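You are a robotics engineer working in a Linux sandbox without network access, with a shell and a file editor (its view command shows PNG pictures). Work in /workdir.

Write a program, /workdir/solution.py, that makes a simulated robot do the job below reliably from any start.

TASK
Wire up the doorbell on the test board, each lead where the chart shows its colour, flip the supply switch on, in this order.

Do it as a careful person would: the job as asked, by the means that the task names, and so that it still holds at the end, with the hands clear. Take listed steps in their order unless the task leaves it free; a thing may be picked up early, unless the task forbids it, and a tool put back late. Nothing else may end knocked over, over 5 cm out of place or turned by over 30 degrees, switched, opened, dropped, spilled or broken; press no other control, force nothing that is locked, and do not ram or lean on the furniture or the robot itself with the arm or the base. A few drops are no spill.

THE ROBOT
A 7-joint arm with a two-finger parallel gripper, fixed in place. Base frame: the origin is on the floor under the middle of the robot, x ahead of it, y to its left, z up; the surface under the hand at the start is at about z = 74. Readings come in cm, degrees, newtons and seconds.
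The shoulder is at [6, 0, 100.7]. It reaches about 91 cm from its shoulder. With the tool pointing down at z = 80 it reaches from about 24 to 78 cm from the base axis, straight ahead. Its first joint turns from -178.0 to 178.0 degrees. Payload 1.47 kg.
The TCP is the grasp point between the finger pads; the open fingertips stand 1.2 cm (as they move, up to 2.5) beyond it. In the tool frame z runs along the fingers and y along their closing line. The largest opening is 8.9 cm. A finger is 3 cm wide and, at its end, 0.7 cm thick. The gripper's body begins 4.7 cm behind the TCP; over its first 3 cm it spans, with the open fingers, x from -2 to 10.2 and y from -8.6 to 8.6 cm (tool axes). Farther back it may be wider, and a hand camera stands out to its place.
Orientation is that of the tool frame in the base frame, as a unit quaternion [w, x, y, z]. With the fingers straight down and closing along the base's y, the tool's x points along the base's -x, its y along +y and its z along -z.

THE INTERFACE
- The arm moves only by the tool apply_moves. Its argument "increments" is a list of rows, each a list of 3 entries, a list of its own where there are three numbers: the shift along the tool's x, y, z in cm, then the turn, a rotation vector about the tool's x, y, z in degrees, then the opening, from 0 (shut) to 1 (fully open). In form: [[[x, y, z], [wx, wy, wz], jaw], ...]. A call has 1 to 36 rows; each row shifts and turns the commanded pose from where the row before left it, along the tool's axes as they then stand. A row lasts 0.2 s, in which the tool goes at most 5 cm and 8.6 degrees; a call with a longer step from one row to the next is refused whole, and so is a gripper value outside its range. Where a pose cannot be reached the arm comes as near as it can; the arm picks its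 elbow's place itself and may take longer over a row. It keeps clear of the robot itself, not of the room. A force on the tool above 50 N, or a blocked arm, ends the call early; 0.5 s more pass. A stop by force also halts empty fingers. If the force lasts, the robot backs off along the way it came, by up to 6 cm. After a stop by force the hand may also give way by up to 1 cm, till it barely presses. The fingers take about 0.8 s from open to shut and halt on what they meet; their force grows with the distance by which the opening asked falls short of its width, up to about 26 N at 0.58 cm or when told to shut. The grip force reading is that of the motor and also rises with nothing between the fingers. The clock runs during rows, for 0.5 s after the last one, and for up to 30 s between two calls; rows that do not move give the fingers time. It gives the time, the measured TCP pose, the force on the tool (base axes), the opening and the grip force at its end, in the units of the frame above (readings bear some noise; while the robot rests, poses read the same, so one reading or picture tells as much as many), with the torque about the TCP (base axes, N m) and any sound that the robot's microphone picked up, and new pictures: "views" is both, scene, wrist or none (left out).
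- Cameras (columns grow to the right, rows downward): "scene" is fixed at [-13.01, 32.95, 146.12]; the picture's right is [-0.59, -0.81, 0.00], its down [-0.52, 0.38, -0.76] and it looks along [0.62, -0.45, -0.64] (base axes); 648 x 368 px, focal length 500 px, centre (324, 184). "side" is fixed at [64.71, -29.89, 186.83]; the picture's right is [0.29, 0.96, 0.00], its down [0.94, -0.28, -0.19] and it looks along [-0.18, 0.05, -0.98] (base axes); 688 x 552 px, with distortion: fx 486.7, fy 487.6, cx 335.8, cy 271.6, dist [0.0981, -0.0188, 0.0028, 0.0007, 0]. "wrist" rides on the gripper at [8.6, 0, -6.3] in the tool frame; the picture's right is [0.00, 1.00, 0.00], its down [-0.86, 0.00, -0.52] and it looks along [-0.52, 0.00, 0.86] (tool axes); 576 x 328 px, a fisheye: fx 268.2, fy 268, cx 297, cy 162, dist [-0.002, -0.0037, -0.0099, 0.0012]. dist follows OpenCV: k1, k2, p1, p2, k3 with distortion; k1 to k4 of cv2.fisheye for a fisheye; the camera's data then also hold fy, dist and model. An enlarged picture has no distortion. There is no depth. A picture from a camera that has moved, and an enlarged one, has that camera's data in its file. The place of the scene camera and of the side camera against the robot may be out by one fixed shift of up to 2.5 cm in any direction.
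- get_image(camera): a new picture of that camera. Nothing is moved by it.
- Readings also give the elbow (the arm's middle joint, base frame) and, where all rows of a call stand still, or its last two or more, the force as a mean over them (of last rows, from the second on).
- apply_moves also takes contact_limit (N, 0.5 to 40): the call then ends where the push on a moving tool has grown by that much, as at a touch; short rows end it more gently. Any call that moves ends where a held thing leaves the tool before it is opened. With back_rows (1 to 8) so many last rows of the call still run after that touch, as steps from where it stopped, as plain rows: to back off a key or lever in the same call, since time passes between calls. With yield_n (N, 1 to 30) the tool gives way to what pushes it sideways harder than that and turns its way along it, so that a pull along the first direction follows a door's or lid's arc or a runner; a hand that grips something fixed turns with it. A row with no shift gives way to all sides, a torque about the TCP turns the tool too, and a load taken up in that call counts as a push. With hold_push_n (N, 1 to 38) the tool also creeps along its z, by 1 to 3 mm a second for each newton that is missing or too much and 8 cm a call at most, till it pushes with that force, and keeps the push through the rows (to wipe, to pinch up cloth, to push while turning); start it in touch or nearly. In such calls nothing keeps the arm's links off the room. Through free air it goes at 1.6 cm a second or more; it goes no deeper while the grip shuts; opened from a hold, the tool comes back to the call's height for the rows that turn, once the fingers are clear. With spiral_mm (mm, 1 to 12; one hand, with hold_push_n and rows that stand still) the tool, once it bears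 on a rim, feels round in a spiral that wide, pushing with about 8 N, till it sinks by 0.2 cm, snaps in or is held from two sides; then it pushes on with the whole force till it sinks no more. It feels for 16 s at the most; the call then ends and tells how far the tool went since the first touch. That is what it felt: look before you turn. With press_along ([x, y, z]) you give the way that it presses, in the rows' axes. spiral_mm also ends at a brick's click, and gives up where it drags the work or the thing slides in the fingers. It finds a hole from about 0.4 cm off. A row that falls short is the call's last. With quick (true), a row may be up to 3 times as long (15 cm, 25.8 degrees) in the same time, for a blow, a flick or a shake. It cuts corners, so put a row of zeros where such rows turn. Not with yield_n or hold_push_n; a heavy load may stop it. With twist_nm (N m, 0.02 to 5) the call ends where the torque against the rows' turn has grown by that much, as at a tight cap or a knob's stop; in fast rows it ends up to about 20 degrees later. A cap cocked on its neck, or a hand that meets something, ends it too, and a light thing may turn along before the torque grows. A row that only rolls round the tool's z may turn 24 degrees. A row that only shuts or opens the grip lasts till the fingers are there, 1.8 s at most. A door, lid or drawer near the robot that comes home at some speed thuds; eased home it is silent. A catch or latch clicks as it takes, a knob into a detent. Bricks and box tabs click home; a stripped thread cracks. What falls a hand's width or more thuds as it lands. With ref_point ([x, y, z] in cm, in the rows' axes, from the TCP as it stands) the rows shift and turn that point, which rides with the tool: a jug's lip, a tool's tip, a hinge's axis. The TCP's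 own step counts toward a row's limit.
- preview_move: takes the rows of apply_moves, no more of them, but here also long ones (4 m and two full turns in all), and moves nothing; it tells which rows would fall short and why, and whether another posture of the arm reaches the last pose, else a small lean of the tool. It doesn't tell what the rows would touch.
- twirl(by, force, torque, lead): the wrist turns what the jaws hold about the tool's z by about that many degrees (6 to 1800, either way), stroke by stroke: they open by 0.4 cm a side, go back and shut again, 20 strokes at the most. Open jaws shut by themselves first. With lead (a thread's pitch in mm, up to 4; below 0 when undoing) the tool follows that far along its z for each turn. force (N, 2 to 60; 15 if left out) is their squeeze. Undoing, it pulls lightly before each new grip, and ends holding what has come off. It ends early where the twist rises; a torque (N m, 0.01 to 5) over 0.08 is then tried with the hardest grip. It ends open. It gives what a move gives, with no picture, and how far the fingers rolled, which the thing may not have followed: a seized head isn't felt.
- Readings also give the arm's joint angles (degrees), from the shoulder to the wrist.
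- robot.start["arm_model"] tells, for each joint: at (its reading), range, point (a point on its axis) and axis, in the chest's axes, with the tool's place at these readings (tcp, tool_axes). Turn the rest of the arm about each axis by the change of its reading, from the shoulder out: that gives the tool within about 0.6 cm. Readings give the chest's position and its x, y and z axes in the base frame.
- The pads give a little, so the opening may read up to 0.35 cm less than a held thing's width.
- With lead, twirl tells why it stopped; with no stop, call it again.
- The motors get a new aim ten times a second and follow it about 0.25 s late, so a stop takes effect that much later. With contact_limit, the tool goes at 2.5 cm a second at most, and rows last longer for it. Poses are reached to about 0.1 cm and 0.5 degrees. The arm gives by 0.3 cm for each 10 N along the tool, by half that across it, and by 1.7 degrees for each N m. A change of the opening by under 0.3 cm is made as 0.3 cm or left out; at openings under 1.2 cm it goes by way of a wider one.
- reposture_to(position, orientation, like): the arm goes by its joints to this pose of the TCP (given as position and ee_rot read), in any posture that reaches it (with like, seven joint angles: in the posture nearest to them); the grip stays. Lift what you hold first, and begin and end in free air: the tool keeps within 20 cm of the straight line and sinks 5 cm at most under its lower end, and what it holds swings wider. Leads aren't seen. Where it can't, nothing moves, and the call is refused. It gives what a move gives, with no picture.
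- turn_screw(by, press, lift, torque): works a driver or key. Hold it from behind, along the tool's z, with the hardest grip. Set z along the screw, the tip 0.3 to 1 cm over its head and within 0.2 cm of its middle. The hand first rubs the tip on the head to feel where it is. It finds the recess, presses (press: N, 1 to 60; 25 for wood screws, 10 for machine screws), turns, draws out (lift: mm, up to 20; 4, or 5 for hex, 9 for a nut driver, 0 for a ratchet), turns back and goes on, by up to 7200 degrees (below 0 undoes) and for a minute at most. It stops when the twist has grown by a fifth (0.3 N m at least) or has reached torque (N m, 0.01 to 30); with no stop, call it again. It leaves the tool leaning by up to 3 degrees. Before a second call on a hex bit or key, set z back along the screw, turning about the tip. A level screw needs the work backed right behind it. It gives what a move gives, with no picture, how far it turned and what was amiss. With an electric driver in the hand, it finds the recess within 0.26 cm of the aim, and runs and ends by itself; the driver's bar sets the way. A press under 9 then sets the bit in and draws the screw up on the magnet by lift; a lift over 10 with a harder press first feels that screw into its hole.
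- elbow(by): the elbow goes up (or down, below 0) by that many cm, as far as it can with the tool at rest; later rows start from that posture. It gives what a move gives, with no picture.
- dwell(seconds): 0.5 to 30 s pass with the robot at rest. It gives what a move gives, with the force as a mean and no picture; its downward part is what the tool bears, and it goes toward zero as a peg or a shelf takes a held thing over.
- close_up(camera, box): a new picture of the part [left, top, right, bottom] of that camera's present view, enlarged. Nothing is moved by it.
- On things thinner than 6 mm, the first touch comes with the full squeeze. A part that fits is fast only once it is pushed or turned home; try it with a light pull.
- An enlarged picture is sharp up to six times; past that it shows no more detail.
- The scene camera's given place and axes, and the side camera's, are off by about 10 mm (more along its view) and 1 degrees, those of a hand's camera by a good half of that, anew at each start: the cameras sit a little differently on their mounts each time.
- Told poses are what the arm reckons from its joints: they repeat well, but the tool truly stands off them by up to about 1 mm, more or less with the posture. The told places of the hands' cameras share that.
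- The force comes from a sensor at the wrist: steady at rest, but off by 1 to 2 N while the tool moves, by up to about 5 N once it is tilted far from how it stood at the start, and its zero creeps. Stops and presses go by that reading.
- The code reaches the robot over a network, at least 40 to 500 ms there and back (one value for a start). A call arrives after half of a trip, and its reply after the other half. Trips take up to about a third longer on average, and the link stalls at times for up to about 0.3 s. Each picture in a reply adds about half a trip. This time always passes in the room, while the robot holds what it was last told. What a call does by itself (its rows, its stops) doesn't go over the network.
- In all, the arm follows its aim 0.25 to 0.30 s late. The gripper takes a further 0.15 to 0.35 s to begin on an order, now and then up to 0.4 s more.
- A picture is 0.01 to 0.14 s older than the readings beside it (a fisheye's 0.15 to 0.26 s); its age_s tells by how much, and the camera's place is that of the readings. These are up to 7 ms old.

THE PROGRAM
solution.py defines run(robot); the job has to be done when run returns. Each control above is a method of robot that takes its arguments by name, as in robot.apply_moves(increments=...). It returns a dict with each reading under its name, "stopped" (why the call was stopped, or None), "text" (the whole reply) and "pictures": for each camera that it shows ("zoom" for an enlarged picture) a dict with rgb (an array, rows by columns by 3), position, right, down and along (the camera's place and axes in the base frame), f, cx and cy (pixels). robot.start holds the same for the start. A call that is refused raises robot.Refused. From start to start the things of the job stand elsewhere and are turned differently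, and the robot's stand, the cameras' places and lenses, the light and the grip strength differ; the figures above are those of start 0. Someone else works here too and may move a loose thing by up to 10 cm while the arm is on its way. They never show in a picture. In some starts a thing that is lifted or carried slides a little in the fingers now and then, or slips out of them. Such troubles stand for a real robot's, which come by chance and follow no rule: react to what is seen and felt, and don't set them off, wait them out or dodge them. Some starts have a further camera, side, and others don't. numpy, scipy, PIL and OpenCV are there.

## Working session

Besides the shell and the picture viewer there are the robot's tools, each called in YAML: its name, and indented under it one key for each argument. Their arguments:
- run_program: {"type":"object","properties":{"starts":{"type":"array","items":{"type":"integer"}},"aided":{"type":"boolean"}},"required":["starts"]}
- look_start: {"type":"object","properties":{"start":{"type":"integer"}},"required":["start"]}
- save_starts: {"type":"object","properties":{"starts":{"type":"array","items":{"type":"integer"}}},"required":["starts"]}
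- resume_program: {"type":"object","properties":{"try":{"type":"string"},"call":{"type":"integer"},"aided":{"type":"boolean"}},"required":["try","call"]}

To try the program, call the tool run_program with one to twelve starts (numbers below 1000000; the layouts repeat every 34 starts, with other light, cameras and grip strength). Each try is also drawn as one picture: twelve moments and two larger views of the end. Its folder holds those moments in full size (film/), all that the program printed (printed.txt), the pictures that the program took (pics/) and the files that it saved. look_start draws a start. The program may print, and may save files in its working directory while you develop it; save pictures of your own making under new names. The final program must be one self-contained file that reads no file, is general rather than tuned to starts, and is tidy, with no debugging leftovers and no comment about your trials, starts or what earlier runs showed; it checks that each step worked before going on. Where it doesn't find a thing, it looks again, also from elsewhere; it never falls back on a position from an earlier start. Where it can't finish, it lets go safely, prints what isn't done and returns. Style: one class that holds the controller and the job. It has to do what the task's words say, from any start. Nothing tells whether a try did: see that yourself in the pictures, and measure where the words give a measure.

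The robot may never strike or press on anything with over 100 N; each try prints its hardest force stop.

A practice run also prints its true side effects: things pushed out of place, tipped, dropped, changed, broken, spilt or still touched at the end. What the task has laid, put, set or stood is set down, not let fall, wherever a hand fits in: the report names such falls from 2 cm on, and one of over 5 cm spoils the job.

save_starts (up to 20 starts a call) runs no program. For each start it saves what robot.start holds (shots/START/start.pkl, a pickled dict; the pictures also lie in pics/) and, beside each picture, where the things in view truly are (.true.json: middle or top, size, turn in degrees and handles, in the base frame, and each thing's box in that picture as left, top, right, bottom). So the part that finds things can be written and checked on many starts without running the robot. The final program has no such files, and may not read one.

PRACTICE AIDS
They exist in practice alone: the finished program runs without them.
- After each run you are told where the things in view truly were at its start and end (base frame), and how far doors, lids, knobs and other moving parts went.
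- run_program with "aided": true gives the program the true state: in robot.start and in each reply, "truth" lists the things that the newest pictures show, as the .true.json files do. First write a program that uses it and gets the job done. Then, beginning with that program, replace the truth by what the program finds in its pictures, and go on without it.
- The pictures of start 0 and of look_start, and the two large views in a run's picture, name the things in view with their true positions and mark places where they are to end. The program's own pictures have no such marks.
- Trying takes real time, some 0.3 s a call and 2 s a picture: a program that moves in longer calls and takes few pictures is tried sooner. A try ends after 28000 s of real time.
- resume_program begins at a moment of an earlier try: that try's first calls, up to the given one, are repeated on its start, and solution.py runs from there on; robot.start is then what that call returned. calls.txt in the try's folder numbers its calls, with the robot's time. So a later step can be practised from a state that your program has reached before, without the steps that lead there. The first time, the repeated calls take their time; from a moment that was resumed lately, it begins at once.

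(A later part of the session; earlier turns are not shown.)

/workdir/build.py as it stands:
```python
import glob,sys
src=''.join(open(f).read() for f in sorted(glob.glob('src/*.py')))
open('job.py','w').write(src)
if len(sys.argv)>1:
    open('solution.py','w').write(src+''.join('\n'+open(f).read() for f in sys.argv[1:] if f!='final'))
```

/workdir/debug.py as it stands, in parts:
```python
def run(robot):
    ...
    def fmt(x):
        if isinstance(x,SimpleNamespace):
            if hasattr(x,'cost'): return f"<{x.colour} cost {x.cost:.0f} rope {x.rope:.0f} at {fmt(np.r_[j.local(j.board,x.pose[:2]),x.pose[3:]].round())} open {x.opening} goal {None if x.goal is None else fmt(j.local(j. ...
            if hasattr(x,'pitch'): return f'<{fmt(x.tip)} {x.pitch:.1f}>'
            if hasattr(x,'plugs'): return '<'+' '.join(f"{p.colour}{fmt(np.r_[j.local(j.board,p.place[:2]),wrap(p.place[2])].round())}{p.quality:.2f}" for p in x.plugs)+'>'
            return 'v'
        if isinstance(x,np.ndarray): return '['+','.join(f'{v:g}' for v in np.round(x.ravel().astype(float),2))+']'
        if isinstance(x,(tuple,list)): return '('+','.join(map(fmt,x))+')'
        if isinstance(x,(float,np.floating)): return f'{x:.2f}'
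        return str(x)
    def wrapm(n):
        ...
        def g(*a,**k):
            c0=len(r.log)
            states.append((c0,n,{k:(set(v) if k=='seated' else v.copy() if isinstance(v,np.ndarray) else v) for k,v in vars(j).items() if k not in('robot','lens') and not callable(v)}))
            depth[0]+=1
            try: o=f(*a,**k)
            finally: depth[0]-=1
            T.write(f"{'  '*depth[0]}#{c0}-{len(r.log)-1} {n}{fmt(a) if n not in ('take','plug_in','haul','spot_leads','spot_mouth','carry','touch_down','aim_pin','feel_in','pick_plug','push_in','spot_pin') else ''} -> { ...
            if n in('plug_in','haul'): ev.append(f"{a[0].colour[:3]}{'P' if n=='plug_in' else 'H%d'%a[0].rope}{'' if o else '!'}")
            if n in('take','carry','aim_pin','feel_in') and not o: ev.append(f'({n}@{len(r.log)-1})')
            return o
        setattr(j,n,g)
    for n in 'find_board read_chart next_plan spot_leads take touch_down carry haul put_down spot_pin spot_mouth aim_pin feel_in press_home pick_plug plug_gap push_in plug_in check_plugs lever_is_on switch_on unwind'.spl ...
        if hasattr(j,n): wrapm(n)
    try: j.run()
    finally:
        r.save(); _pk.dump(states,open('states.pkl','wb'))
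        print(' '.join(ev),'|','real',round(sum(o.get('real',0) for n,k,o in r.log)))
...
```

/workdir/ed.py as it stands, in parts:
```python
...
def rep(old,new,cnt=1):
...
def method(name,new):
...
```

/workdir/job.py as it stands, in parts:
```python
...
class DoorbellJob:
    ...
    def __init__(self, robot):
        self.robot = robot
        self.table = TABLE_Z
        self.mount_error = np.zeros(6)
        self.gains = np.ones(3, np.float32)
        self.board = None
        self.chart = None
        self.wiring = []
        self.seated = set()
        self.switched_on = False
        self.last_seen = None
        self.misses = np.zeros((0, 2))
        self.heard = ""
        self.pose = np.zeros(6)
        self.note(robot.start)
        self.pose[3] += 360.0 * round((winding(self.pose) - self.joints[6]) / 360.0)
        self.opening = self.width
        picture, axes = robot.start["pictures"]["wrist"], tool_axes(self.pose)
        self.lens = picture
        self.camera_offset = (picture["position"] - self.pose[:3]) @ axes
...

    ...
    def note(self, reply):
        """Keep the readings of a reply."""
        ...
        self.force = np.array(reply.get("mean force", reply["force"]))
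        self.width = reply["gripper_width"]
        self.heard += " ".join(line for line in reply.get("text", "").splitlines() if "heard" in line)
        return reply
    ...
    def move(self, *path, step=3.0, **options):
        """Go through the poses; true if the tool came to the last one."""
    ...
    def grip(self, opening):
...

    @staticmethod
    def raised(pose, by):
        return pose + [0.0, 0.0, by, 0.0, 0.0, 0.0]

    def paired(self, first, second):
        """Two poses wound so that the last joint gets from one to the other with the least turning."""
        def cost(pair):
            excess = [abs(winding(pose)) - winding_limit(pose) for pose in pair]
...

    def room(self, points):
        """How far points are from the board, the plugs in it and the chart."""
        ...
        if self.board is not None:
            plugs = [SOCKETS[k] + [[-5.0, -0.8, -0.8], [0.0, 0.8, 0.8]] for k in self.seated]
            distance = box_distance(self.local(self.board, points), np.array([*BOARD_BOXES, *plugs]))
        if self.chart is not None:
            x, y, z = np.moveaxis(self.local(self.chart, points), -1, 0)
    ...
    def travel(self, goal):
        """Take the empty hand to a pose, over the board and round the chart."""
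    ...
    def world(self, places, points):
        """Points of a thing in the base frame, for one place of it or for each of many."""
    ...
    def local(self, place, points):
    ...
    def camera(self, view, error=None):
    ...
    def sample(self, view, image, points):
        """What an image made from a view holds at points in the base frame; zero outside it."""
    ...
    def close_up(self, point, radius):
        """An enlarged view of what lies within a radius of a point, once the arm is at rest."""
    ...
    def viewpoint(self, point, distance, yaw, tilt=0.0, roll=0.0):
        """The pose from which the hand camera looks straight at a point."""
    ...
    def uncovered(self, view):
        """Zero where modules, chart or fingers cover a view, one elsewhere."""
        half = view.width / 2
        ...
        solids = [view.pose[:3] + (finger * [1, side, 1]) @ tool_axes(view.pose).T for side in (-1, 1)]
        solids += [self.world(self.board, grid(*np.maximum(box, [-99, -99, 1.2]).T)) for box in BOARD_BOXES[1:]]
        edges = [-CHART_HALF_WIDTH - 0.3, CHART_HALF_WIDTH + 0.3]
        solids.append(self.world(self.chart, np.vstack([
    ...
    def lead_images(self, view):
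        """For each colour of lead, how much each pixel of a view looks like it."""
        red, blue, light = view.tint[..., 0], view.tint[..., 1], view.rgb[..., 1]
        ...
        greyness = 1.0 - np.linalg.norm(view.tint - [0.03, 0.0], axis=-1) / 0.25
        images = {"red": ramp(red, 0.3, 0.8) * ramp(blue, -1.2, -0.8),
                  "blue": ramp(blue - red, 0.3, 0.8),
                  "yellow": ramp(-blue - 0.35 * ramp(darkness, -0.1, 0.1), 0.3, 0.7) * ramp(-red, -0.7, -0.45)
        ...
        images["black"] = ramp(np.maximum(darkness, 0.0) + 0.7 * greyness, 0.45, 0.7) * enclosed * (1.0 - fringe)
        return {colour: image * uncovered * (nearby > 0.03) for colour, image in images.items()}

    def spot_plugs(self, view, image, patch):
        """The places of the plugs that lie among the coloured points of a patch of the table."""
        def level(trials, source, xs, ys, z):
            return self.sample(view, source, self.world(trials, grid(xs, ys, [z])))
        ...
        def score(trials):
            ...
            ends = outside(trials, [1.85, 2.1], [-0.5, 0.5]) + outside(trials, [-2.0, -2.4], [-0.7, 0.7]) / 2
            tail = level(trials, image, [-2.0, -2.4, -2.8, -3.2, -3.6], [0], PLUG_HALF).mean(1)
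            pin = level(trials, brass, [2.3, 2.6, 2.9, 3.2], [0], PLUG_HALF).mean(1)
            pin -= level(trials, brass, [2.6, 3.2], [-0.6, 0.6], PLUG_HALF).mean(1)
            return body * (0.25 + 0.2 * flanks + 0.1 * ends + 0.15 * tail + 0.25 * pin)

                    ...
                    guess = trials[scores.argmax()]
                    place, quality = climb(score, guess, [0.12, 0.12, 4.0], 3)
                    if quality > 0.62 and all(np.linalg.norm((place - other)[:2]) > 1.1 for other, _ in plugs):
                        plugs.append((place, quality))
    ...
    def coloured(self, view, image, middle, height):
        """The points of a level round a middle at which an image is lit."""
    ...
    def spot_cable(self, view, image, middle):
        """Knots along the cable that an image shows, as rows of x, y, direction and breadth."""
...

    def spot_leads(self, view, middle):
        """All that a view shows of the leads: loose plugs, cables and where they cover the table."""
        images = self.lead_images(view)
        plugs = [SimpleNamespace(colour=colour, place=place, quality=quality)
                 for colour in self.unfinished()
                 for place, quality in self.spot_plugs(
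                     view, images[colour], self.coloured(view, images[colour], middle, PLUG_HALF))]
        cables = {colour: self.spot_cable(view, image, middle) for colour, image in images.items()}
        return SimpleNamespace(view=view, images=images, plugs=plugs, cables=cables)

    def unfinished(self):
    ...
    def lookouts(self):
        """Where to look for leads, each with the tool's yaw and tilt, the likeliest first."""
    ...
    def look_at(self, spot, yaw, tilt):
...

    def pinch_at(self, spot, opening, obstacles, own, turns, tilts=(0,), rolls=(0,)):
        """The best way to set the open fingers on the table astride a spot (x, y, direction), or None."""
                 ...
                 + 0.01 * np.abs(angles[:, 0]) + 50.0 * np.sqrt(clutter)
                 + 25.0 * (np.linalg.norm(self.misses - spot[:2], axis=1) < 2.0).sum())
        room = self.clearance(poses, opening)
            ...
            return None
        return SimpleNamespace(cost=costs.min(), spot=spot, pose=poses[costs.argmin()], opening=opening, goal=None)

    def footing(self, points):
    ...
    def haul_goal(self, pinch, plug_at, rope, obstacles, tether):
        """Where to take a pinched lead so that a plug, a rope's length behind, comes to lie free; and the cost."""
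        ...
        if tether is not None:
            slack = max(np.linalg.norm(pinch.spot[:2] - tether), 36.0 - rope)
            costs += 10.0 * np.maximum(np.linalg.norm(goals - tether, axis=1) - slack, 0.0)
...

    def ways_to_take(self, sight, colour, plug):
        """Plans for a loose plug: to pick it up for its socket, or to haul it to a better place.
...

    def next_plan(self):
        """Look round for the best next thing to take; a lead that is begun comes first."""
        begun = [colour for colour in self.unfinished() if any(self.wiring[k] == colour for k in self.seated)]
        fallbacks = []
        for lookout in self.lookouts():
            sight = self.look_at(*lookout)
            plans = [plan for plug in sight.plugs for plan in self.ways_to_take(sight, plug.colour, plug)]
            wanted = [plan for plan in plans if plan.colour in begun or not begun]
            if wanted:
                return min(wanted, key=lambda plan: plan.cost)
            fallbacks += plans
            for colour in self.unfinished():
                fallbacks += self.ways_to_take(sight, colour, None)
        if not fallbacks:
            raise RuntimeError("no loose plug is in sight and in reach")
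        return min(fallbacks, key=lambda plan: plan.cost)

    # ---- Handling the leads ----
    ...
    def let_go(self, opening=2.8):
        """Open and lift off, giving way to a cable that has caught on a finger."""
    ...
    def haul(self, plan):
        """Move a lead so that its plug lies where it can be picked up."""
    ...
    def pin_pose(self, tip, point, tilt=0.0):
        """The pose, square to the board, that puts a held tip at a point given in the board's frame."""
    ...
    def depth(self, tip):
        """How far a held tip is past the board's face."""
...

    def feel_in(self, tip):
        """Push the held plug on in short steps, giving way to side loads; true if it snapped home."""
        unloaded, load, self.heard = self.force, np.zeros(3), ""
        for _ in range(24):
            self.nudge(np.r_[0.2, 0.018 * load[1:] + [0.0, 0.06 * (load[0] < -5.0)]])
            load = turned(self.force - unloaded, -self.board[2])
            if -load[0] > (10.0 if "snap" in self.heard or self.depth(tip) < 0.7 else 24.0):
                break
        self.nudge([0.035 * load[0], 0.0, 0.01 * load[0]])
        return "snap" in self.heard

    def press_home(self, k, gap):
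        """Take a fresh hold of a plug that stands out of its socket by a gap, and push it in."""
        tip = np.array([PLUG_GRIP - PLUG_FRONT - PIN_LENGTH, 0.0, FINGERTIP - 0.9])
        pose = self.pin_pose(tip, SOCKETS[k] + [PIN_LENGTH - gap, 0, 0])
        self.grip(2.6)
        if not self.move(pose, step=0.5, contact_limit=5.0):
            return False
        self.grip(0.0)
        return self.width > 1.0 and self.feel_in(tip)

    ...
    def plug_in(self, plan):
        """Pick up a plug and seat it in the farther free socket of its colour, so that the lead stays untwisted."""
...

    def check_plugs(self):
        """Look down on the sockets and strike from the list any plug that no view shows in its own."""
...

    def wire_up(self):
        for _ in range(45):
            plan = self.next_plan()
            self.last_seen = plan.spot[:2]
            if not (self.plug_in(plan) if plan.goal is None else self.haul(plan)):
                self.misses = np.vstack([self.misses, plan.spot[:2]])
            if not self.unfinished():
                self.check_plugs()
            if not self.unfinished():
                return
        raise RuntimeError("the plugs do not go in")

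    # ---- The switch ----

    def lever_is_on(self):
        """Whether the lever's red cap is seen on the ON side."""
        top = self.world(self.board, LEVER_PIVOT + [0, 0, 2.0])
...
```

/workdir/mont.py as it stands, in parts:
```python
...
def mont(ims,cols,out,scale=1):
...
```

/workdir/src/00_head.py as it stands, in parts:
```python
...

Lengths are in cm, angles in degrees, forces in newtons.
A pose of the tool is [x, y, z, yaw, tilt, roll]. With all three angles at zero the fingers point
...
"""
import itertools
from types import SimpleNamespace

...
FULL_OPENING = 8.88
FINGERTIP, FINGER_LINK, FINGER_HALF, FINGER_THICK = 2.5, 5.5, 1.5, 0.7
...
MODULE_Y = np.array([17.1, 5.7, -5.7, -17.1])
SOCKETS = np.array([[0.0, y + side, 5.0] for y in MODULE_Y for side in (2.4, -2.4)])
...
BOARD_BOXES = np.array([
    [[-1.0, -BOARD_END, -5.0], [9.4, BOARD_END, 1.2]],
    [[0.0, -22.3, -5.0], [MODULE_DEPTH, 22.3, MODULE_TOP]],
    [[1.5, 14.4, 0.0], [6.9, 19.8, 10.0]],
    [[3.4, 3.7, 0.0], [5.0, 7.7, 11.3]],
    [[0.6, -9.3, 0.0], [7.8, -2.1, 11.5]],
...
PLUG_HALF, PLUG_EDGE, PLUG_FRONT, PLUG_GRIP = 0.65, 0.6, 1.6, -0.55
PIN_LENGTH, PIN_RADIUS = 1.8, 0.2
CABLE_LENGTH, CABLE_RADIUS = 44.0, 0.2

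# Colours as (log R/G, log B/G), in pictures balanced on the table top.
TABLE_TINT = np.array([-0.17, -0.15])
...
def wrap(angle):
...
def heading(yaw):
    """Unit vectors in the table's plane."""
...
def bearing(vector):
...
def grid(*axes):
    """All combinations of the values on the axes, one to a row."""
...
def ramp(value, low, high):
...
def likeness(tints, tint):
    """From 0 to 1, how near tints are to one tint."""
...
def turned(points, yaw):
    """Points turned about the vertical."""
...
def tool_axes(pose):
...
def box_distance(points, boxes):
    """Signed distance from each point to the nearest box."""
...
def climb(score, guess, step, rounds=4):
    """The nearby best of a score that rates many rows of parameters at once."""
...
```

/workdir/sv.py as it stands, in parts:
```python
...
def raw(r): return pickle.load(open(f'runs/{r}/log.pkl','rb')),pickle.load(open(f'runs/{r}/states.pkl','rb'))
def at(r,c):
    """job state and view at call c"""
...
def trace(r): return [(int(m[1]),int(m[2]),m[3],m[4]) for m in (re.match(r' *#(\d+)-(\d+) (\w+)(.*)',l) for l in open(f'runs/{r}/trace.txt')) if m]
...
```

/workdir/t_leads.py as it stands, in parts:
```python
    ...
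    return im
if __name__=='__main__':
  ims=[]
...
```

View /workdir/v/a.png

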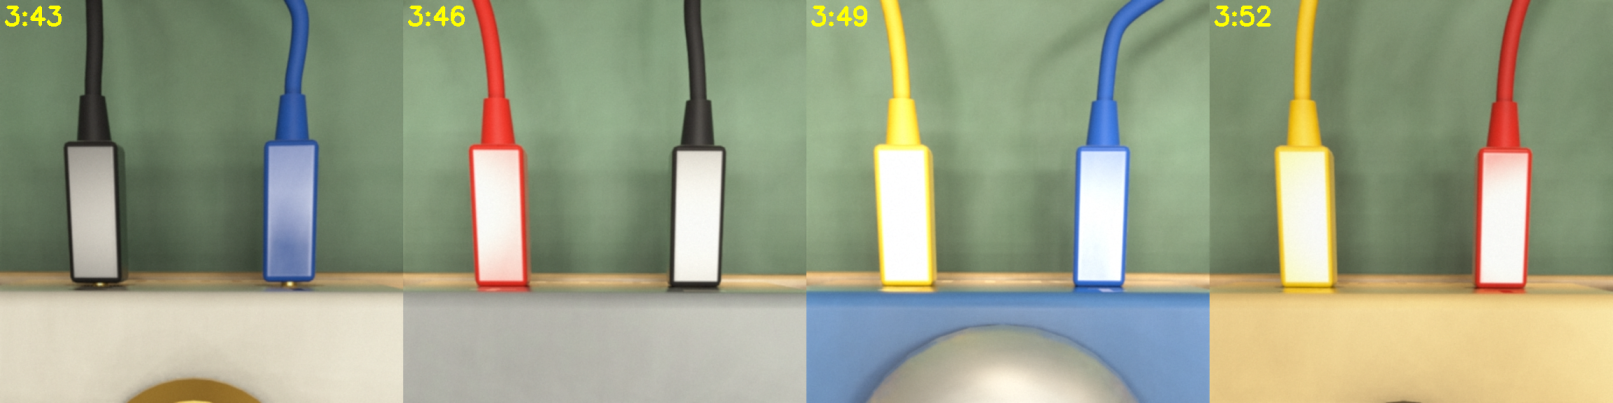

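```bash
cd /workdir && python3 - <<'E'
from ed import *
rep('''        self.width = reply["gripper_width"]
''','''        self.torque = 100.0 * np.array(reply["torque"])
        self.width = reply["gripper_width"]
''')
rep('Lengths are in cm, angles in degrees, forces in newtons.','Lengths are in cm, angles in degrees, forces in N, torques in N cm.')
method('nudge','''
    def nudge(self, shift, turn=(0.0, 0.0, 0.0), pivot=(0.0, 0.0, 0.0), **options):
        """Shift the tool along the board's axes, and turn it about a point of its own frame."""
        pose = self.pose + np.r_[turned(shift, self.board[2]), turn]
        pose[:3] += (tool_axes(self.pose) - tool_axes(pose)) @ pivot
        return self.move(pose, **options)
''')
method('feel_in','''
    def feel_in(self, tip):
        """Push the held plug on in short steps, giving way to all but the push; true if it snapped home."""
        force, torque, pivot, self.heard = self.force, self.torque, tip + [0.5, 0.0, 0.0], ""
        load, twist = np.zeros(3), np.zeros(3)
        for _ in range(26):
            sag = float(load[0] < -5.0)
            self.nudge([0.2, 0.018 * load[1], 0.018 * load[2] + 0.06 * sag],
                       [0.04 * twist[2], 0.12 * sag - 0.05 * twist[1], 0.0], pivot)
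            load = self.force - force
            twist = self.torque - torque - np.cross(tool_axes(self.pose) @ pivot, load)
            load, twist = turned([load, twist], -self.board[2])
            if -load[0] > (14.0 if "snap" in self.heard else 10.0 if self.depth(tip) < 0.7 else 24.0):
                break
        self.nudge(load[0] * np.array([0.04, 0.0, 0.015]), [0.0, 0.04 * load[0], 0.0], pivot)
        return "snap" in self.heard
''')
method('check_plugs','''
    def plug_gaps(self, module):
        """Look down a module's face: how far each plug stands out of its socket, or None where there is none."""
        self.opening = FULL_OPENING
        self.travel(self.viewpoint(self.world(self.board, [7.0, MODULE_Y[module], 5.0]), 23.0, self.board[2], -12.0))
        view = self.close_up(self.world(self.board, [-3.0, MODULE_Y[module], 5.0]), 4.5)
        bare, gaps, found = ramp(likeness(view.tint, TABLE_TINT), 0.2, 0.6), np.arange(-0.3, 1.6, 0.02), {}
        for k in (2 * module, 2 * module + 1):
            body, behind = (self.sample(view, bare, self.world(
                self.board, SOCKETS[k] - grid(gaps, [0], [0])[:, None] + grid(
                    side * np.arange(0.02, 1.0, 0.04) - 2 * PLUG_FRONT, [-0.58, -0.5, 0.5, 0.58], [PLUG_EDGE])
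            )).mean(1) for side in (1, -1))
            best = (behind - body).argmax()
            found[k] = gaps[best] if body[best] < 0.3 else None
        return found

    def check_plugs(self):
        """Press home any plug that stands out, and strike from the list any that is not in its socket."""
        for module in range(len(MODULE_Y)):
            for tries_left in (2, 1, 0):
                gaps = self.plug_gaps(module)
                self.seated -= {k for k, gap in gaps.items() if gap is None}
                proud = {k: gap for k, gap in gaps.items() if gap is not None and gap > (0.16 if tries_left else 0.6)}
                if not proud:
                    break
                if not tries_left:
                    self.seated -= set(proud)
                    raise RuntimeError("a plug does not go home")
                for k, gap in proud.items():
                    self.opening = 2.6
                    self.travel(self.pin_pose(HELD_TIP, SOCKETS[k] + [PIN_LENGTH - gap, 0.0, 5.0]))
                    self.press_home(k, gap)
                    self.let_go(2.6)
''')
rep('''        tip = np.array([PLUG_GRIP - PLUG_FRONT - PIN_LENGTH, 0.0, FINGERTIP - 0.9])
        pose = self.pin_pose(tip, SOCKETS[k] + [PIN_LENGTH - gap, 0, 0])
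        self.grip(2.6)
        if not self.move(pose, step=0.5, contact_limit=5.0):
            return False
        self.grip(0.0)
        return self.width > 1.0 and self.feel_in(tip)''','''        self.grip(2.6)
        if not self.move(self.pin_pose(HELD_TIP, SOCKETS[k] + [PIN_LENGTH - gap, 0, 0]), step=0.5, contact_limit=5.0):
            return False
        self.grip(0.0)
        return self.width > 1.0 and self.feel_in(HELD_TIP)''')
rep('''CABLE_LENGTH, CABLE_RADIUS = 44.0, 0.2
''','''CABLE_LENGTH, CABLE_RADIUS = 44.0, 0.2
HELD_TIP = np.array([PLUG_GRIP - PLUG_FRONT - PIN_LENGTH, 0.0, FINGERTIP - 0.9])
''')
# glare
rep('''        return {colour: image * uncovered * (nearby > 0.03) for colour, image in images.items()}
''','''        glare = ramp(-darkness, 0.0, 0.15) * ramp(red + blue, -0.2, -0.1) * enclosed * (1 - plate)
        return ({colour: image * uncovered * (nearby > 0.03) for colour, image in images.items()},
                glare * uncovered * (nearby > 0.03))
''')
rep('''        """For each colour of lead, how much each pixel of a view looks like it."""''','''        """How much each pixel of a view looks like each colour of lead, and how much like glare on one."""''')
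rep('''{"red": ramp(red, 0.3, 0.8) * ramp(blue, -1.2, -0.8),''','''{"red": ramp(red + 0.3 * ramp(blue, -0.12, 0.0) * ramp(red, 0.15, 0.3), 0.3, 0.8)
                  * ramp(blue, -1.2, -0.8),''')
rep('''        solids += [self.world(self.board, grid(*np.maximum(box, [-99, -99, 1.2]).T)) for box in BOARD_BOXES[1:]]
''','''        solids += [self.world(self.board, grid(*np.maximum(box, [-99, -99, 1.2]).T)) for box in self.boxes()[1:]]
''')
rep('''        """Zero where modules, chart or fingers cover a view, one elsewhere."""''','''        """Zero where modules, seated plugs, chart or fingers cover a view, one elsewhere."""''')
rep('''    def room(self, points):''','''    def boxes(self):
        """Boxes round the board and the plugs in it, in its frame."""
        return np.array([*BOARD_BOXES, *[SOCKETS[k] + [[-5.0, -0.8, -0.8], [0.0, 0.8, 0.8]] for k in self.seated]])

    def room(self, points):''')
rep('''            plugs = [SOCKETS[k] + [[-5.0, -0.8, -0.8], [0.0, 0.8, 0.8]] for k in self.seated]
            distance = box_distance(self.local(self.board, points), np.array([*BOARD_BOXES, *plugs]))
''','''            distance = box_distance(self.local(self.board, points), self.boxes())
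''')
rep('''    def spot_plugs(self, view, image, patch):
        """The places of the plugs that lie among the coloured points of a patch of the table."""
''','''    def spot_plugs(self, view, colour, glare, middle):
        """The places of the plugs that an image of one colour shows round a middle."""
        scale = view.picture["f"] / (view.picture["position"][2] - self.table)
        beside = cv2.distanceTransform(np.uint8(cv2.blur(colour, (3, 3)) < 0.6), cv2.DIST_L2, 5) < 3.0 * scale
        image = np.maximum(colour, glare * beside)
        patch = self.coloured(view, image, middle, PLUG_HALF)

''')
rep('''            tail = level(trials, image, [-2.0, -2.4, -2.8, -3.2, -3.6], [0], PLUG_HALF).mean(1)
''','''            tail = level(trials, colour, [-2.0, -2.4, -2.8, -3.2, -3.6], [0], PLUG_HALF).mean(1)
            dyed = level(trials, colour, np.linspace(-2.6, 1.4, 11), [0], PLUG_HALF).mean(1)
''')
rep('''            return body * (0.25 + 0.2 * flanks''','''            return body * ramp(dyed, 0.0, 0.2) * (0.25 + 0.2 * flanks''')
rep('quality > 0.62','quality > 0.68')
rep('''        images = self.lead_images(view)
        plugs = [SimpleNamespace(colour=colour, place=place, quality=quality)
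                 for colour in self.unfinished()
                 for place, quality in self.spot_plugs(
                     view, images[colour], self.coloured(view, images[colour], middle, PLUG_HALF))]
        cables = {colour: self.spot_cable(view, image, middle) for colour, image in images.items()}
        return SimpleNamespace(view=view, images=images, plugs=plugs, cables=cables)''','''        images, glare = self.lead_images(view)
        plugs = [SimpleNamespace(colour=colour, place=place, quality=quality) for colour in self.unfinished()
                 for place, quality in self.spot_plugs(view, images[colour], glare, middle)]
        cables = {colour: self.spot_cable(view, image, middle) for colour, image in images.items()}
        return SimpleNamespace(plugs=plugs, cables=cables)''')
E
python3 build.py; cat > t_det.py <<'E'
from sv import *; import glob,sys; from multiprocessing import Pool
def one(r):
    out=[]; L,S=raw(r); seen=set()
    for a,b,name,rest in trace(r):
        if name!='spot_leads': continue
        j,v=at(r,b); key=(tuple(j.pose.round()),rest[:40])
        if key in seen: continue
        seen.add(key)
        pos,ax=j.camera(v); mid=pos+ax[:,2]*(j.table-pos[2])/ax[2,2]
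        s=j.spot_leads(v,mid)
        old=[(m[1],np.array(eval(m[2])),float(m[3])) for m in re.finditer(r'([a-z]+)(\[.*?\])([\d.]+)',rest)]
        new=[(p.colour,np.r_[j.local(j.board,p.place[:2]),wrap(p.place[2])].round(),round(p.quality,2)) for p in s.plugs]
        same=lambda p,q:p[0]==q[0] and np.abs(p[1]-q[1])[:2].max()<=1 and abs(wrap(p[1][2]-q[1][2]))<12
        for sg,A,B in(('-',old,new),('+',new,old)):
            out+=[f"{b}{sg}{p[0][:3]}{p[1].astype(int).tolist()}{p[2]:.2f}".replace(' ','') for p in A if not any(same(p,q) for q in B) and (sg=='+' or p[2]>0.7)]
    return r[9:]+': '+' '.join(out)
if __name__=='__main__':
    with Pool(4) as P: print('\n'.join(P.map(one,[r[5:] for r in sorted(glob.glob('runs/'+sys.argv[1]))])))
E
nproc; time OMP_NUM_THREADS=1 python3 t_det.py '010*'
python3 - <<'E'
import sys; sys.path.insert(0,'/workdir')
from sv import *
for m,c in enumerate((43,46,49,52)):
    j,v=at('013_start3',c); j.travel=lambda p:0; j.close_up=lambda *a:v; print(j.plug_gaps(m))
E
```

```text
2
10: 151-red[6,-26,37]0.72
11: 
12: 222+blu[14,34,38]0.94 297+blu[-4,23,72]0.82 361+blu[-10,32,88]0.96 382+blu[-11,27,93]0.93 388+blu[-11,27,93]0.93
17: 73+bla[-2,38,4]0.90 73+bla[-2,32,5]0.89 112+red[-1,-27,-11]0.77 164+red[-7,-32,-24]0.94 191+red[-8,-22,-30]0.69 274-yel[-7,-20,-155]0.82 274+yel[-6,-19,19]0.97 512-yel[-7,-30,-48]0.78 512+yel[-8,-30,127]0.94
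22: 47+blu[-4,30,38]0.76
25: 400+red[18,-21,-32]0.88 809+red[-8,-3,36]0.98 821-yel[23,-39,8]0.85 821+yel[22,-39,-170]0.81 838-yel[22,-33,9]0.89 838+yel[21,-33,-168]0.76
26: 47+red[-3,-23,-51]0.81
3: 
31: 62+blu[-8,44,47]0.88 105+blu[-9,25,36]0.82 120+blu[-12,19,33]0.96 135+blu[-7,41,42]0.90 180+blu[-7,39,29]0.82 207+blu[-10,28,42]0.84
5: 206+blu[-9,28,69]0.72 212+blu[-9,28,70]0.76 233+blu[-12,24,98]0.89 239+blu[-12,24,98]0.95 271-red[-1,-13,-98]0.72 291+blu[-8,16,84]0.93 333-red[-1,-13,-97]0.78 446-red[-1,-13,-97]0.77 514+red[-2,-21,-82]0.74 527+red[-2,-21,-83]0.84 672+red[-2,-11,-167]0.72 687+red[-2,-11,-170]0.75 705+red[-1,-11,-168]0.72 721+red[-2,-11,-169]0.76
7: 225+red[8,-28,-49]0.96 273-red[-2,-10,0]0.72
9: 51+red[-5,-25,-46]0.84
{0: np.float64(0.06000000000000033), 1: np.float64(-0.01999999999999974)}
{2: np.float64(-0.0799999999999998), 3: np.float64(-0.01999999999999974)}
{4: np.float64(-0.01999999999999974), 5: np.float64(-0.01999999999999974)}
{6: np.float64(-0.059999999999999776), 7: np.float64(-0.03999999999999976)}
real	1m39.891s
user	3m3.551s
sys	0m8.285s
```

```bash
cd /workdir && cat > crop.py <<'E'
import sys; from sv import *; from mont import mont
ims=[]
for a in sys.argv[1:]:
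    r,c,col,x,y=a.split(':'); j,v=at(r,int(c)); I,G=j.lead_images(v); x,y=float(x),float(y)
    col=[k for k in I if k.startswith(col)][0]
    t=top(j,v,(x-6,x+6),(y-6,y+6),20); v.rgb=np.dstack([I[col],G,0*G])*255
    cv2.putText(t,f'{r[9:]}:{c}',(3,16),0,0.55,(255,255,0),2)
    ims.append(np.vstack([t,top(j,v,(x-6,x+6),(y-6,y+6),20)]))
mont(ims,min(7,len(ims)),'v/a.png')
E
python3 crop.py 010_start25:821:yel:22:-37 010_start25:838:yel:22:-35 010_start17:274:yel:-7:-20 010_start17:512:yel:-7:-30 010_start5:527:red:-2:-21 010_start5:206:blu:-9:28 010_start10:151:red:6:-26
```

```text
(no output)
```

View /workdir/v/a.png

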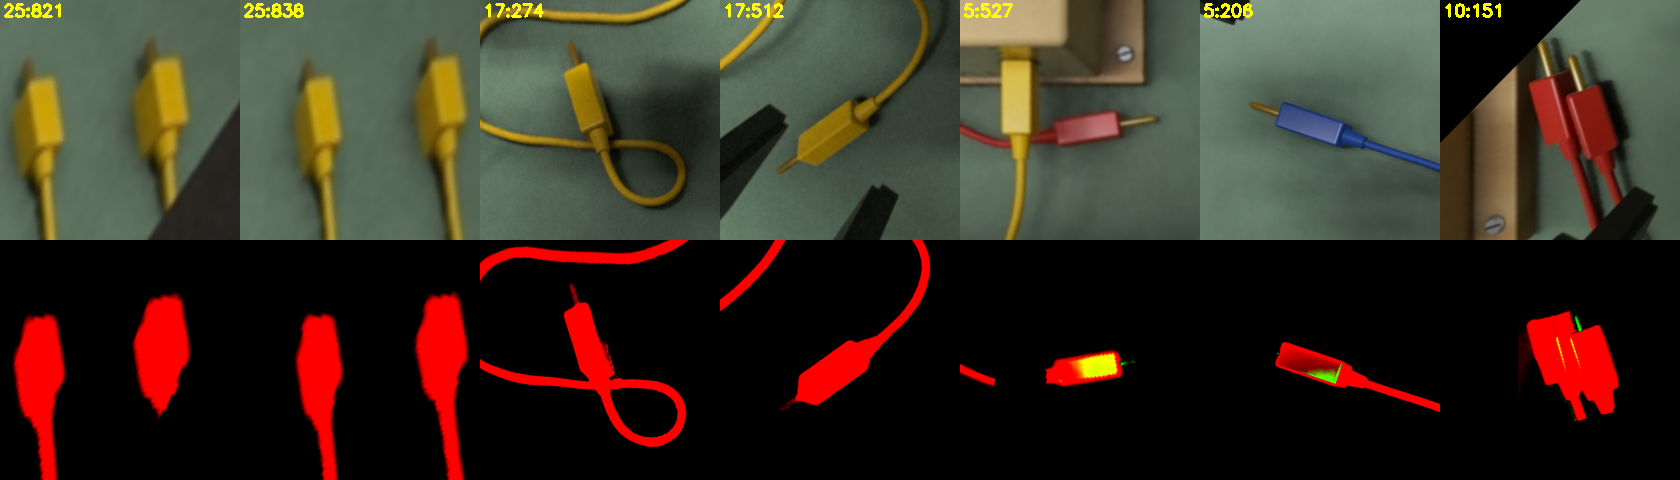

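```bash
cd /workdir && python3 - <<'E'
from ed import *
rep('"blue": ramp(blue - red, 0.3, 0.8),','"blue": ramp(blue - red + 0.25 * ramp(blue, 0.1, 0.25) * ramp(-darkness, -0.3, -0.1), 0.3, 0.8),')
rep('''                    place, quality = climb(score, guess, [0.12, 0.12, 4.0], 3)
''','''                    place, quality = max((climb(score, guess + [0, 0, flip], [0.2, 0.2, 5.0]) for flip in (0, 180)),
                                         key=lambda fit: fit[1])
''')
rep("36.0 - rope)","CABLE_LENGTH - 10.0 - rope)")
method('ways_to_take','''
    def follow(self, knots, start):
        """How far along the cable from a start (x, y, direction) each knot lies, going straight at crossings."""
        ropes, rope, here, way = np.full(len(knots), np.inf), 0.0, start[:2], start[2]
        for _ in knots:
            steps = knots[:, :2] - here
            lengths, bends = np.linalg.norm(steps, axis=1), np.abs(wrap(bearing(steps) - way))
            skews = wrap(2 * (knots[:, 2] - way)) / 2 * (knots[:, 3] < SINGLE_STRAND)
            ahead = np.isinf(ropes) & (lengths < 4.0) & (bends < 50.0) & (np.abs(skews) < 50.0)
            if not ahead.any():
                break
            k = np.where(ahead, lengths + (bends + np.abs(skews)) / 20.0, np.inf).argmin()
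            rope, here, way = rope + lengths[k], knots[k, :2], way + skews[k]
            ropes[k] = rope
        return ropes

    def ways_to_take(self, sight, colour, plug):
        """Plans for a loose plug: to pick it up for its socket, or to haul it to a better place.

        With no plug in sight, they haul in the far end of the cable that comes from the seated one.
        """
        obstacles, colours = self.obstacles(sight)
        own, knots = colours == colour, sight.cables[colour]
        tethers = [self.world(self.board, SOCKETS[k] - [6, 0, 0])[:2] for k in self.seated if self.wiring[k] == colour]
        tether = tethers[0] if tethers else None
        plans, hauls = [], []
        if plug is not None:
            plug_at = plug.place[:2]
            spot = np.r_[self.world(plug.place, [PLUG_GRIP, 0, 0])[:2], plug.place[2]]
            plans = [self.pinch_at(spot, opening, obstacles, own, turns, rolls=(0, -8, 8))
                     for opening, turns in ((3.0, (0, -12, 12)), (2.2, (0,)), (3.8, (-24, 24)))]
            hauls = [(0.0, self.pinch_at(spot, opening, obstacles, own, np.add.outer([0, 180], turns).ravel(),
                                         (0, -10, 10, -20, 20, -30, 30), (0, -8, 8, -16, 16)))
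                     for opening, turns in ((2.6, [0]), (4.2, [-35, -20, 20, 35]))]
            ropes = 2.5 + self.follow(knots, np.r_[self.world(plug.place, [-2.5, 0, 0])[:2], plug.place[2] + 180.0])
        elif len(knots):
            first = knots[0 if tether is None else np.linalg.norm(knots[:, :2] - tether, axis=1).argmin(), :3]
            ropes = max((self.follow(knots, first + [0, 0, flip]) for flip in (0, 180)),
                        key=lambda lengths: np.isfinite(lengths).sum())
            knots, ropes = knots[np.isfinite(ropes)], ropes[np.isfinite(ropes)]
            if len(knots) < 6:
                return []
            plug_at, ropes = knots[ropes.argmax(), :2], 8.0 + ropes.max() - ropes
        else:
            return []
        hauls += [(rope, self.pinch_at(knot[:3], 2.6, obstacles, own, (0, -25, 25, 180, 155, -155), (0, -10, 10)))
                  for knot, rope in zip(knots, ropes) if 4.5 < rope < 28.0 and knot[3] < SINGLE_STRAND]
        hauls = sorted(((rope, pinch) for rope, pinch in hauls if pinch), key=lambda haul: haul[0] + haul[1].cost)
        for rope, pinch in hauls[:10]:
            moving = np.vstack([plug_at, knots[ropes < rope + 12.0, :2]])
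            staying = ~own | (cdist(obstacles[:, :2], moving).min(1) > 2.6)
            pinch.goal, cost = self.haul_goal(pinch, plug_at, rope, obstacles[staying], tether)
            pinch.cost += cost + (35.0 + rope if rope else 20.0)
            pinch.rope = rope
            plans.append(pinch)
        plans = [plan for plan in plans if plan and np.isfinite(plan.cost)]
        for plan in plans:
            plan.colour = colour
            plan.cost += (0.4 * np.linalg.norm(self.local(self.board, plug_at)) - 50.0 * len(tethers)
                          + self.tries[colour] * (4.0 if plan.goal is None else 12.0))
        return plans
''')
rep('''opening=opening, goal=None)''','''opening=opening,
                               goal=None, rope=0.0)''')
rep('''CABLE_LENGTH, CABLE_RADIUS = 44.0, 0.2''','''CABLE_LENGTH, CABLE_RADIUS, SINGLE_STRAND = 44.0, 0.2, 0.85''')
method('next_plan','''
    def next_plan(self):
        """Look round for the best next thing to take, going on till a lead that is begun has been seen."""
        wanted = {self.wiring[k] for k in self.seated} & set(self.unfinished()) or self.unfinished()
        plans, by_cable = [], []
        for lookout in self.lookouts():
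            sight = self.look_at(*lookout)
            plans += [plan for plug in sight.plugs for plan in self.ways_to_take(sight, plug.colour, plug)]
            if any(plan.colour in wanted for plan in plans):
                break
            by_cable += [plan for colour in self.unfinished() for plan in self.ways_to_take(sight, colour, None)]
        else:
            plans += by_cable
        if not plans:
            raise RuntimeError("no loose plug is in sight and in reach")
        return min(plans, key=lambda plan: plan.cost)
''')
method('wire_up','''
    def wire_up(self):
        for _ in range(60):
            plan = self.next_plan()
            self.last_seen = plan.spot[:2]
            self.tries[plan.colour] += 1
            if not (self.plug_in(plan) if plan.goal is None else self.haul(plan)):
                self.misses = np.vstack([self.misses, self.trait(plan.spot, plan.pose)])
            elif plan.goal is None:
                self.tries.clear()
            if not self.unfinished():
                self.check_plugs()
            if not self.unfinished():
                return
        raise RuntimeError("the plugs do not go in")
''')
rep('''                 + 25.0 * (np.linalg.norm(self.misses - spot[:2], axis=1) < 2.0).sum())''','''                 + 15.0 * (cdist(self.trait(spot, poses), self.misses) < 2.0).sum(1)
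                 + 8.0 * (np.linalg.norm(self.misses[:, :2] - spot[:2], axis=1) < 2.0).sum())''')
rep('''    def pinch_at(self''','''    @staticmethod
    def trait(spot, poses):
        """Rows of numbers that are alike for pinches that are alike."""
        poses = np.atleast_2d(poses)
        return np.c_[np.tile(spot[:2], (len(poses), 1)), 4.0 * heading(poses[:, 3]), 0.1 * poses[:, 4:]]

    def pinch_at(self''')
rep('''        self.misses = np.zeros((0, 2))
''','''        self.misses = np.zeros((0, 6))
        self.tries = collections.Counter()
''')
rep('import itertools\n','import collections\nimport itertools\n')
E
sed -i 's/pick_plug plug_gap /pick_plug plug_gaps /' debug.py; sed -i "s/        if isinstance(x,(float/        if isinstance(x,dict): return fmt(list(x.values()))\n        if isinstance(x,(float/; s/            if n in('take'/            if n=='plug_gaps': ev.append(fmt(o))\n            if n in('take'/" debug.py
python3 build.py proxy.py debug.py; python3 - <<'E'
import sys; sys.path.insert(0,'/workdir')
from sv import *; import time
for a in '10:253 11:490 11:568 12:260 17:149 25:445 26:53 26:198 26:301 3:284 31:47 31:269 31:379 31:85 5:186 7:222 9:51 9:234'.split():
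    r,c=a.split(':'); j,v=at('010_start'+r,int(c)); j.misses=np.zeros((0,6)); t=time.time()
    pos,ax=j.camera(v); s=j.spot_leads(v,pos+ax[:,2]*(j.table-pos[2])/ax[2,2])
    P=[q for p in s.plugs for q in j.ways_to_take(s,p.colour,p)]; Q=[q for c in j.unfinished() for q in j.ways_to_take(s,c,None)]
    f=lambda x:f"{x.colour[:3]} c{x.cost:.0f} r{x.rope:.0f} {np.r_[j.local(j.board,x.pose[:2]),wrap(x.pose[3]-x.spot[2]),x.pose[4:]].round().astype(int).tolist()} o{x.opening} {None if x.goal is None else j.local(j.board,x.goal[:2]).round().tolist()}"
    print(a,f(min(P,key=lambda p:p.cost)) if P else None,'|',f(min(Q,key=lambda p:p.cost)) if Q else None,f'{time.time()-t:.1f}s')
E
```

```text
10:253 red c-28 r0 [-3, -27, -12, 0, 8] o3.0 None | red c10 r8 [-18, -20, 0, 0, 0] o2.6 [-6.0, -32.0] 1.0s
11:490 red c-33 r0 [-5, -24, 24, 0, 0] o3.8 None | red c13 r9 [-21, -14, 0, 0, 0] o2.6 [-6.0, -30.0] 1.4s
11:568 yel c15 r0 [3, -48, 0, 30, -16] o2.6 [-6.0, -32.0] | yel c41 r23 [-7, -41, 0, 0, 0] o2.6 [-18.0, -12.0] 0.8s
12:260 blu c4 r0 [0, 27, 35, 10, -8] o4.2 [-6.0, 32.0] | blu c93 r24 [-13, 20, 25, 10, 0] o2.6 [-16.0, 18.0] 0.8s
17:149 red c-7 r0 [-7, -32, 0, 10, -8] o2.6 [-12.0, -38.0] | red c17 r11 [-20, -16, 0, 0, 0] o2.6 [-2.0, -30.0] 2.0s
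25:445 red c-5 r0 [17, -22, -180, -10, 0] o2.6 [-4.0, -34.0] | red c105 r14 [13, -21, -25, 0, 0] o2.6 [-12.0, -34.0] 1.6s
26:53 yel c16 r0 [3, -41, 0, 0, 0] o3.0 None | yel c89 r17 [0, -50, -25, -10, 0] o2.6 [-18.0, -30.0] 1.2s
26:198 blu c-29 r0 [11, 28, 0, 0, -8] o2.2 None | None 0.6s
26:301 yel c-1 r0 [6, -46, 0, 20, 0] o2.6 [-2.0, -38.0] | yel c27 r15 [2, -44, 0, 0, 0] o2.6 [-16.0, -32.0] 0.9s
3:284 blu c34 r14 [-12, 16, 25, 0, 0] o2.6 [-18.0, 36.0] | blu c10 r8 [-17, 17, 0, 0, 0] o2.6 [-8.0, 32.0] 0.7s
31:47 blu c-31 r0 [11, 36, 0, 0, 8] o3.0 None | blu c39 r24 [-3, 37, 0, 0, 0] o2.6 [-18.0, 22.0] 1.4s
31:269 bla c6 r0 [0, 26, -145, -10, 16] o4.2 [0.0, 34.0] | None 0.3s
31:379 yel c51 r0 [16, -36, 0, 20, 0] o2.6 [-6.0, -32.0] | yel c80 r15 [12, -36, 0, -10, 0] o2.6 [-14.0, -30.0] 1.4s
31:85 blu c8 r5 [-13, 31, 0, 0, 0] o2.6 [-12.0, 22.0] | blu c21 r14 [-13, 31, 0, 0, 0] o2.6 [-18.0, 14.0] 1.4s
5:186 blu c-35 r0 [-6, 25, 0, 0, -8] o2.2 None | blu c18 r12 [-19, 22, 0, 0, 0] o2.6 [-0.0, 30.0] 0.9s
7:222 red c-3 r0 [8, -28, 160, -10, 0] o4.2 [-8.0, -30.0] | red c22 r11 [-7, -10, 155, 0, 0] o2.6 [-18.0, -2.0] 1.6s
9:51 red c-36 r0 [-6, -25, 12, 0, 0] o3.0 None | red c15 r8 [-17, -16, 25, 0, 0] o2.6 [-8.0, -32.0] 1.4s
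9:234 bla c-0 r0 [2, 44, 0, 20, 0] o2.6 [-12.0, 40.0] | bla c29 r13 [0, 42, 0, -10, 0] o2.6 [-16.0, 24.0] 1.2s
```

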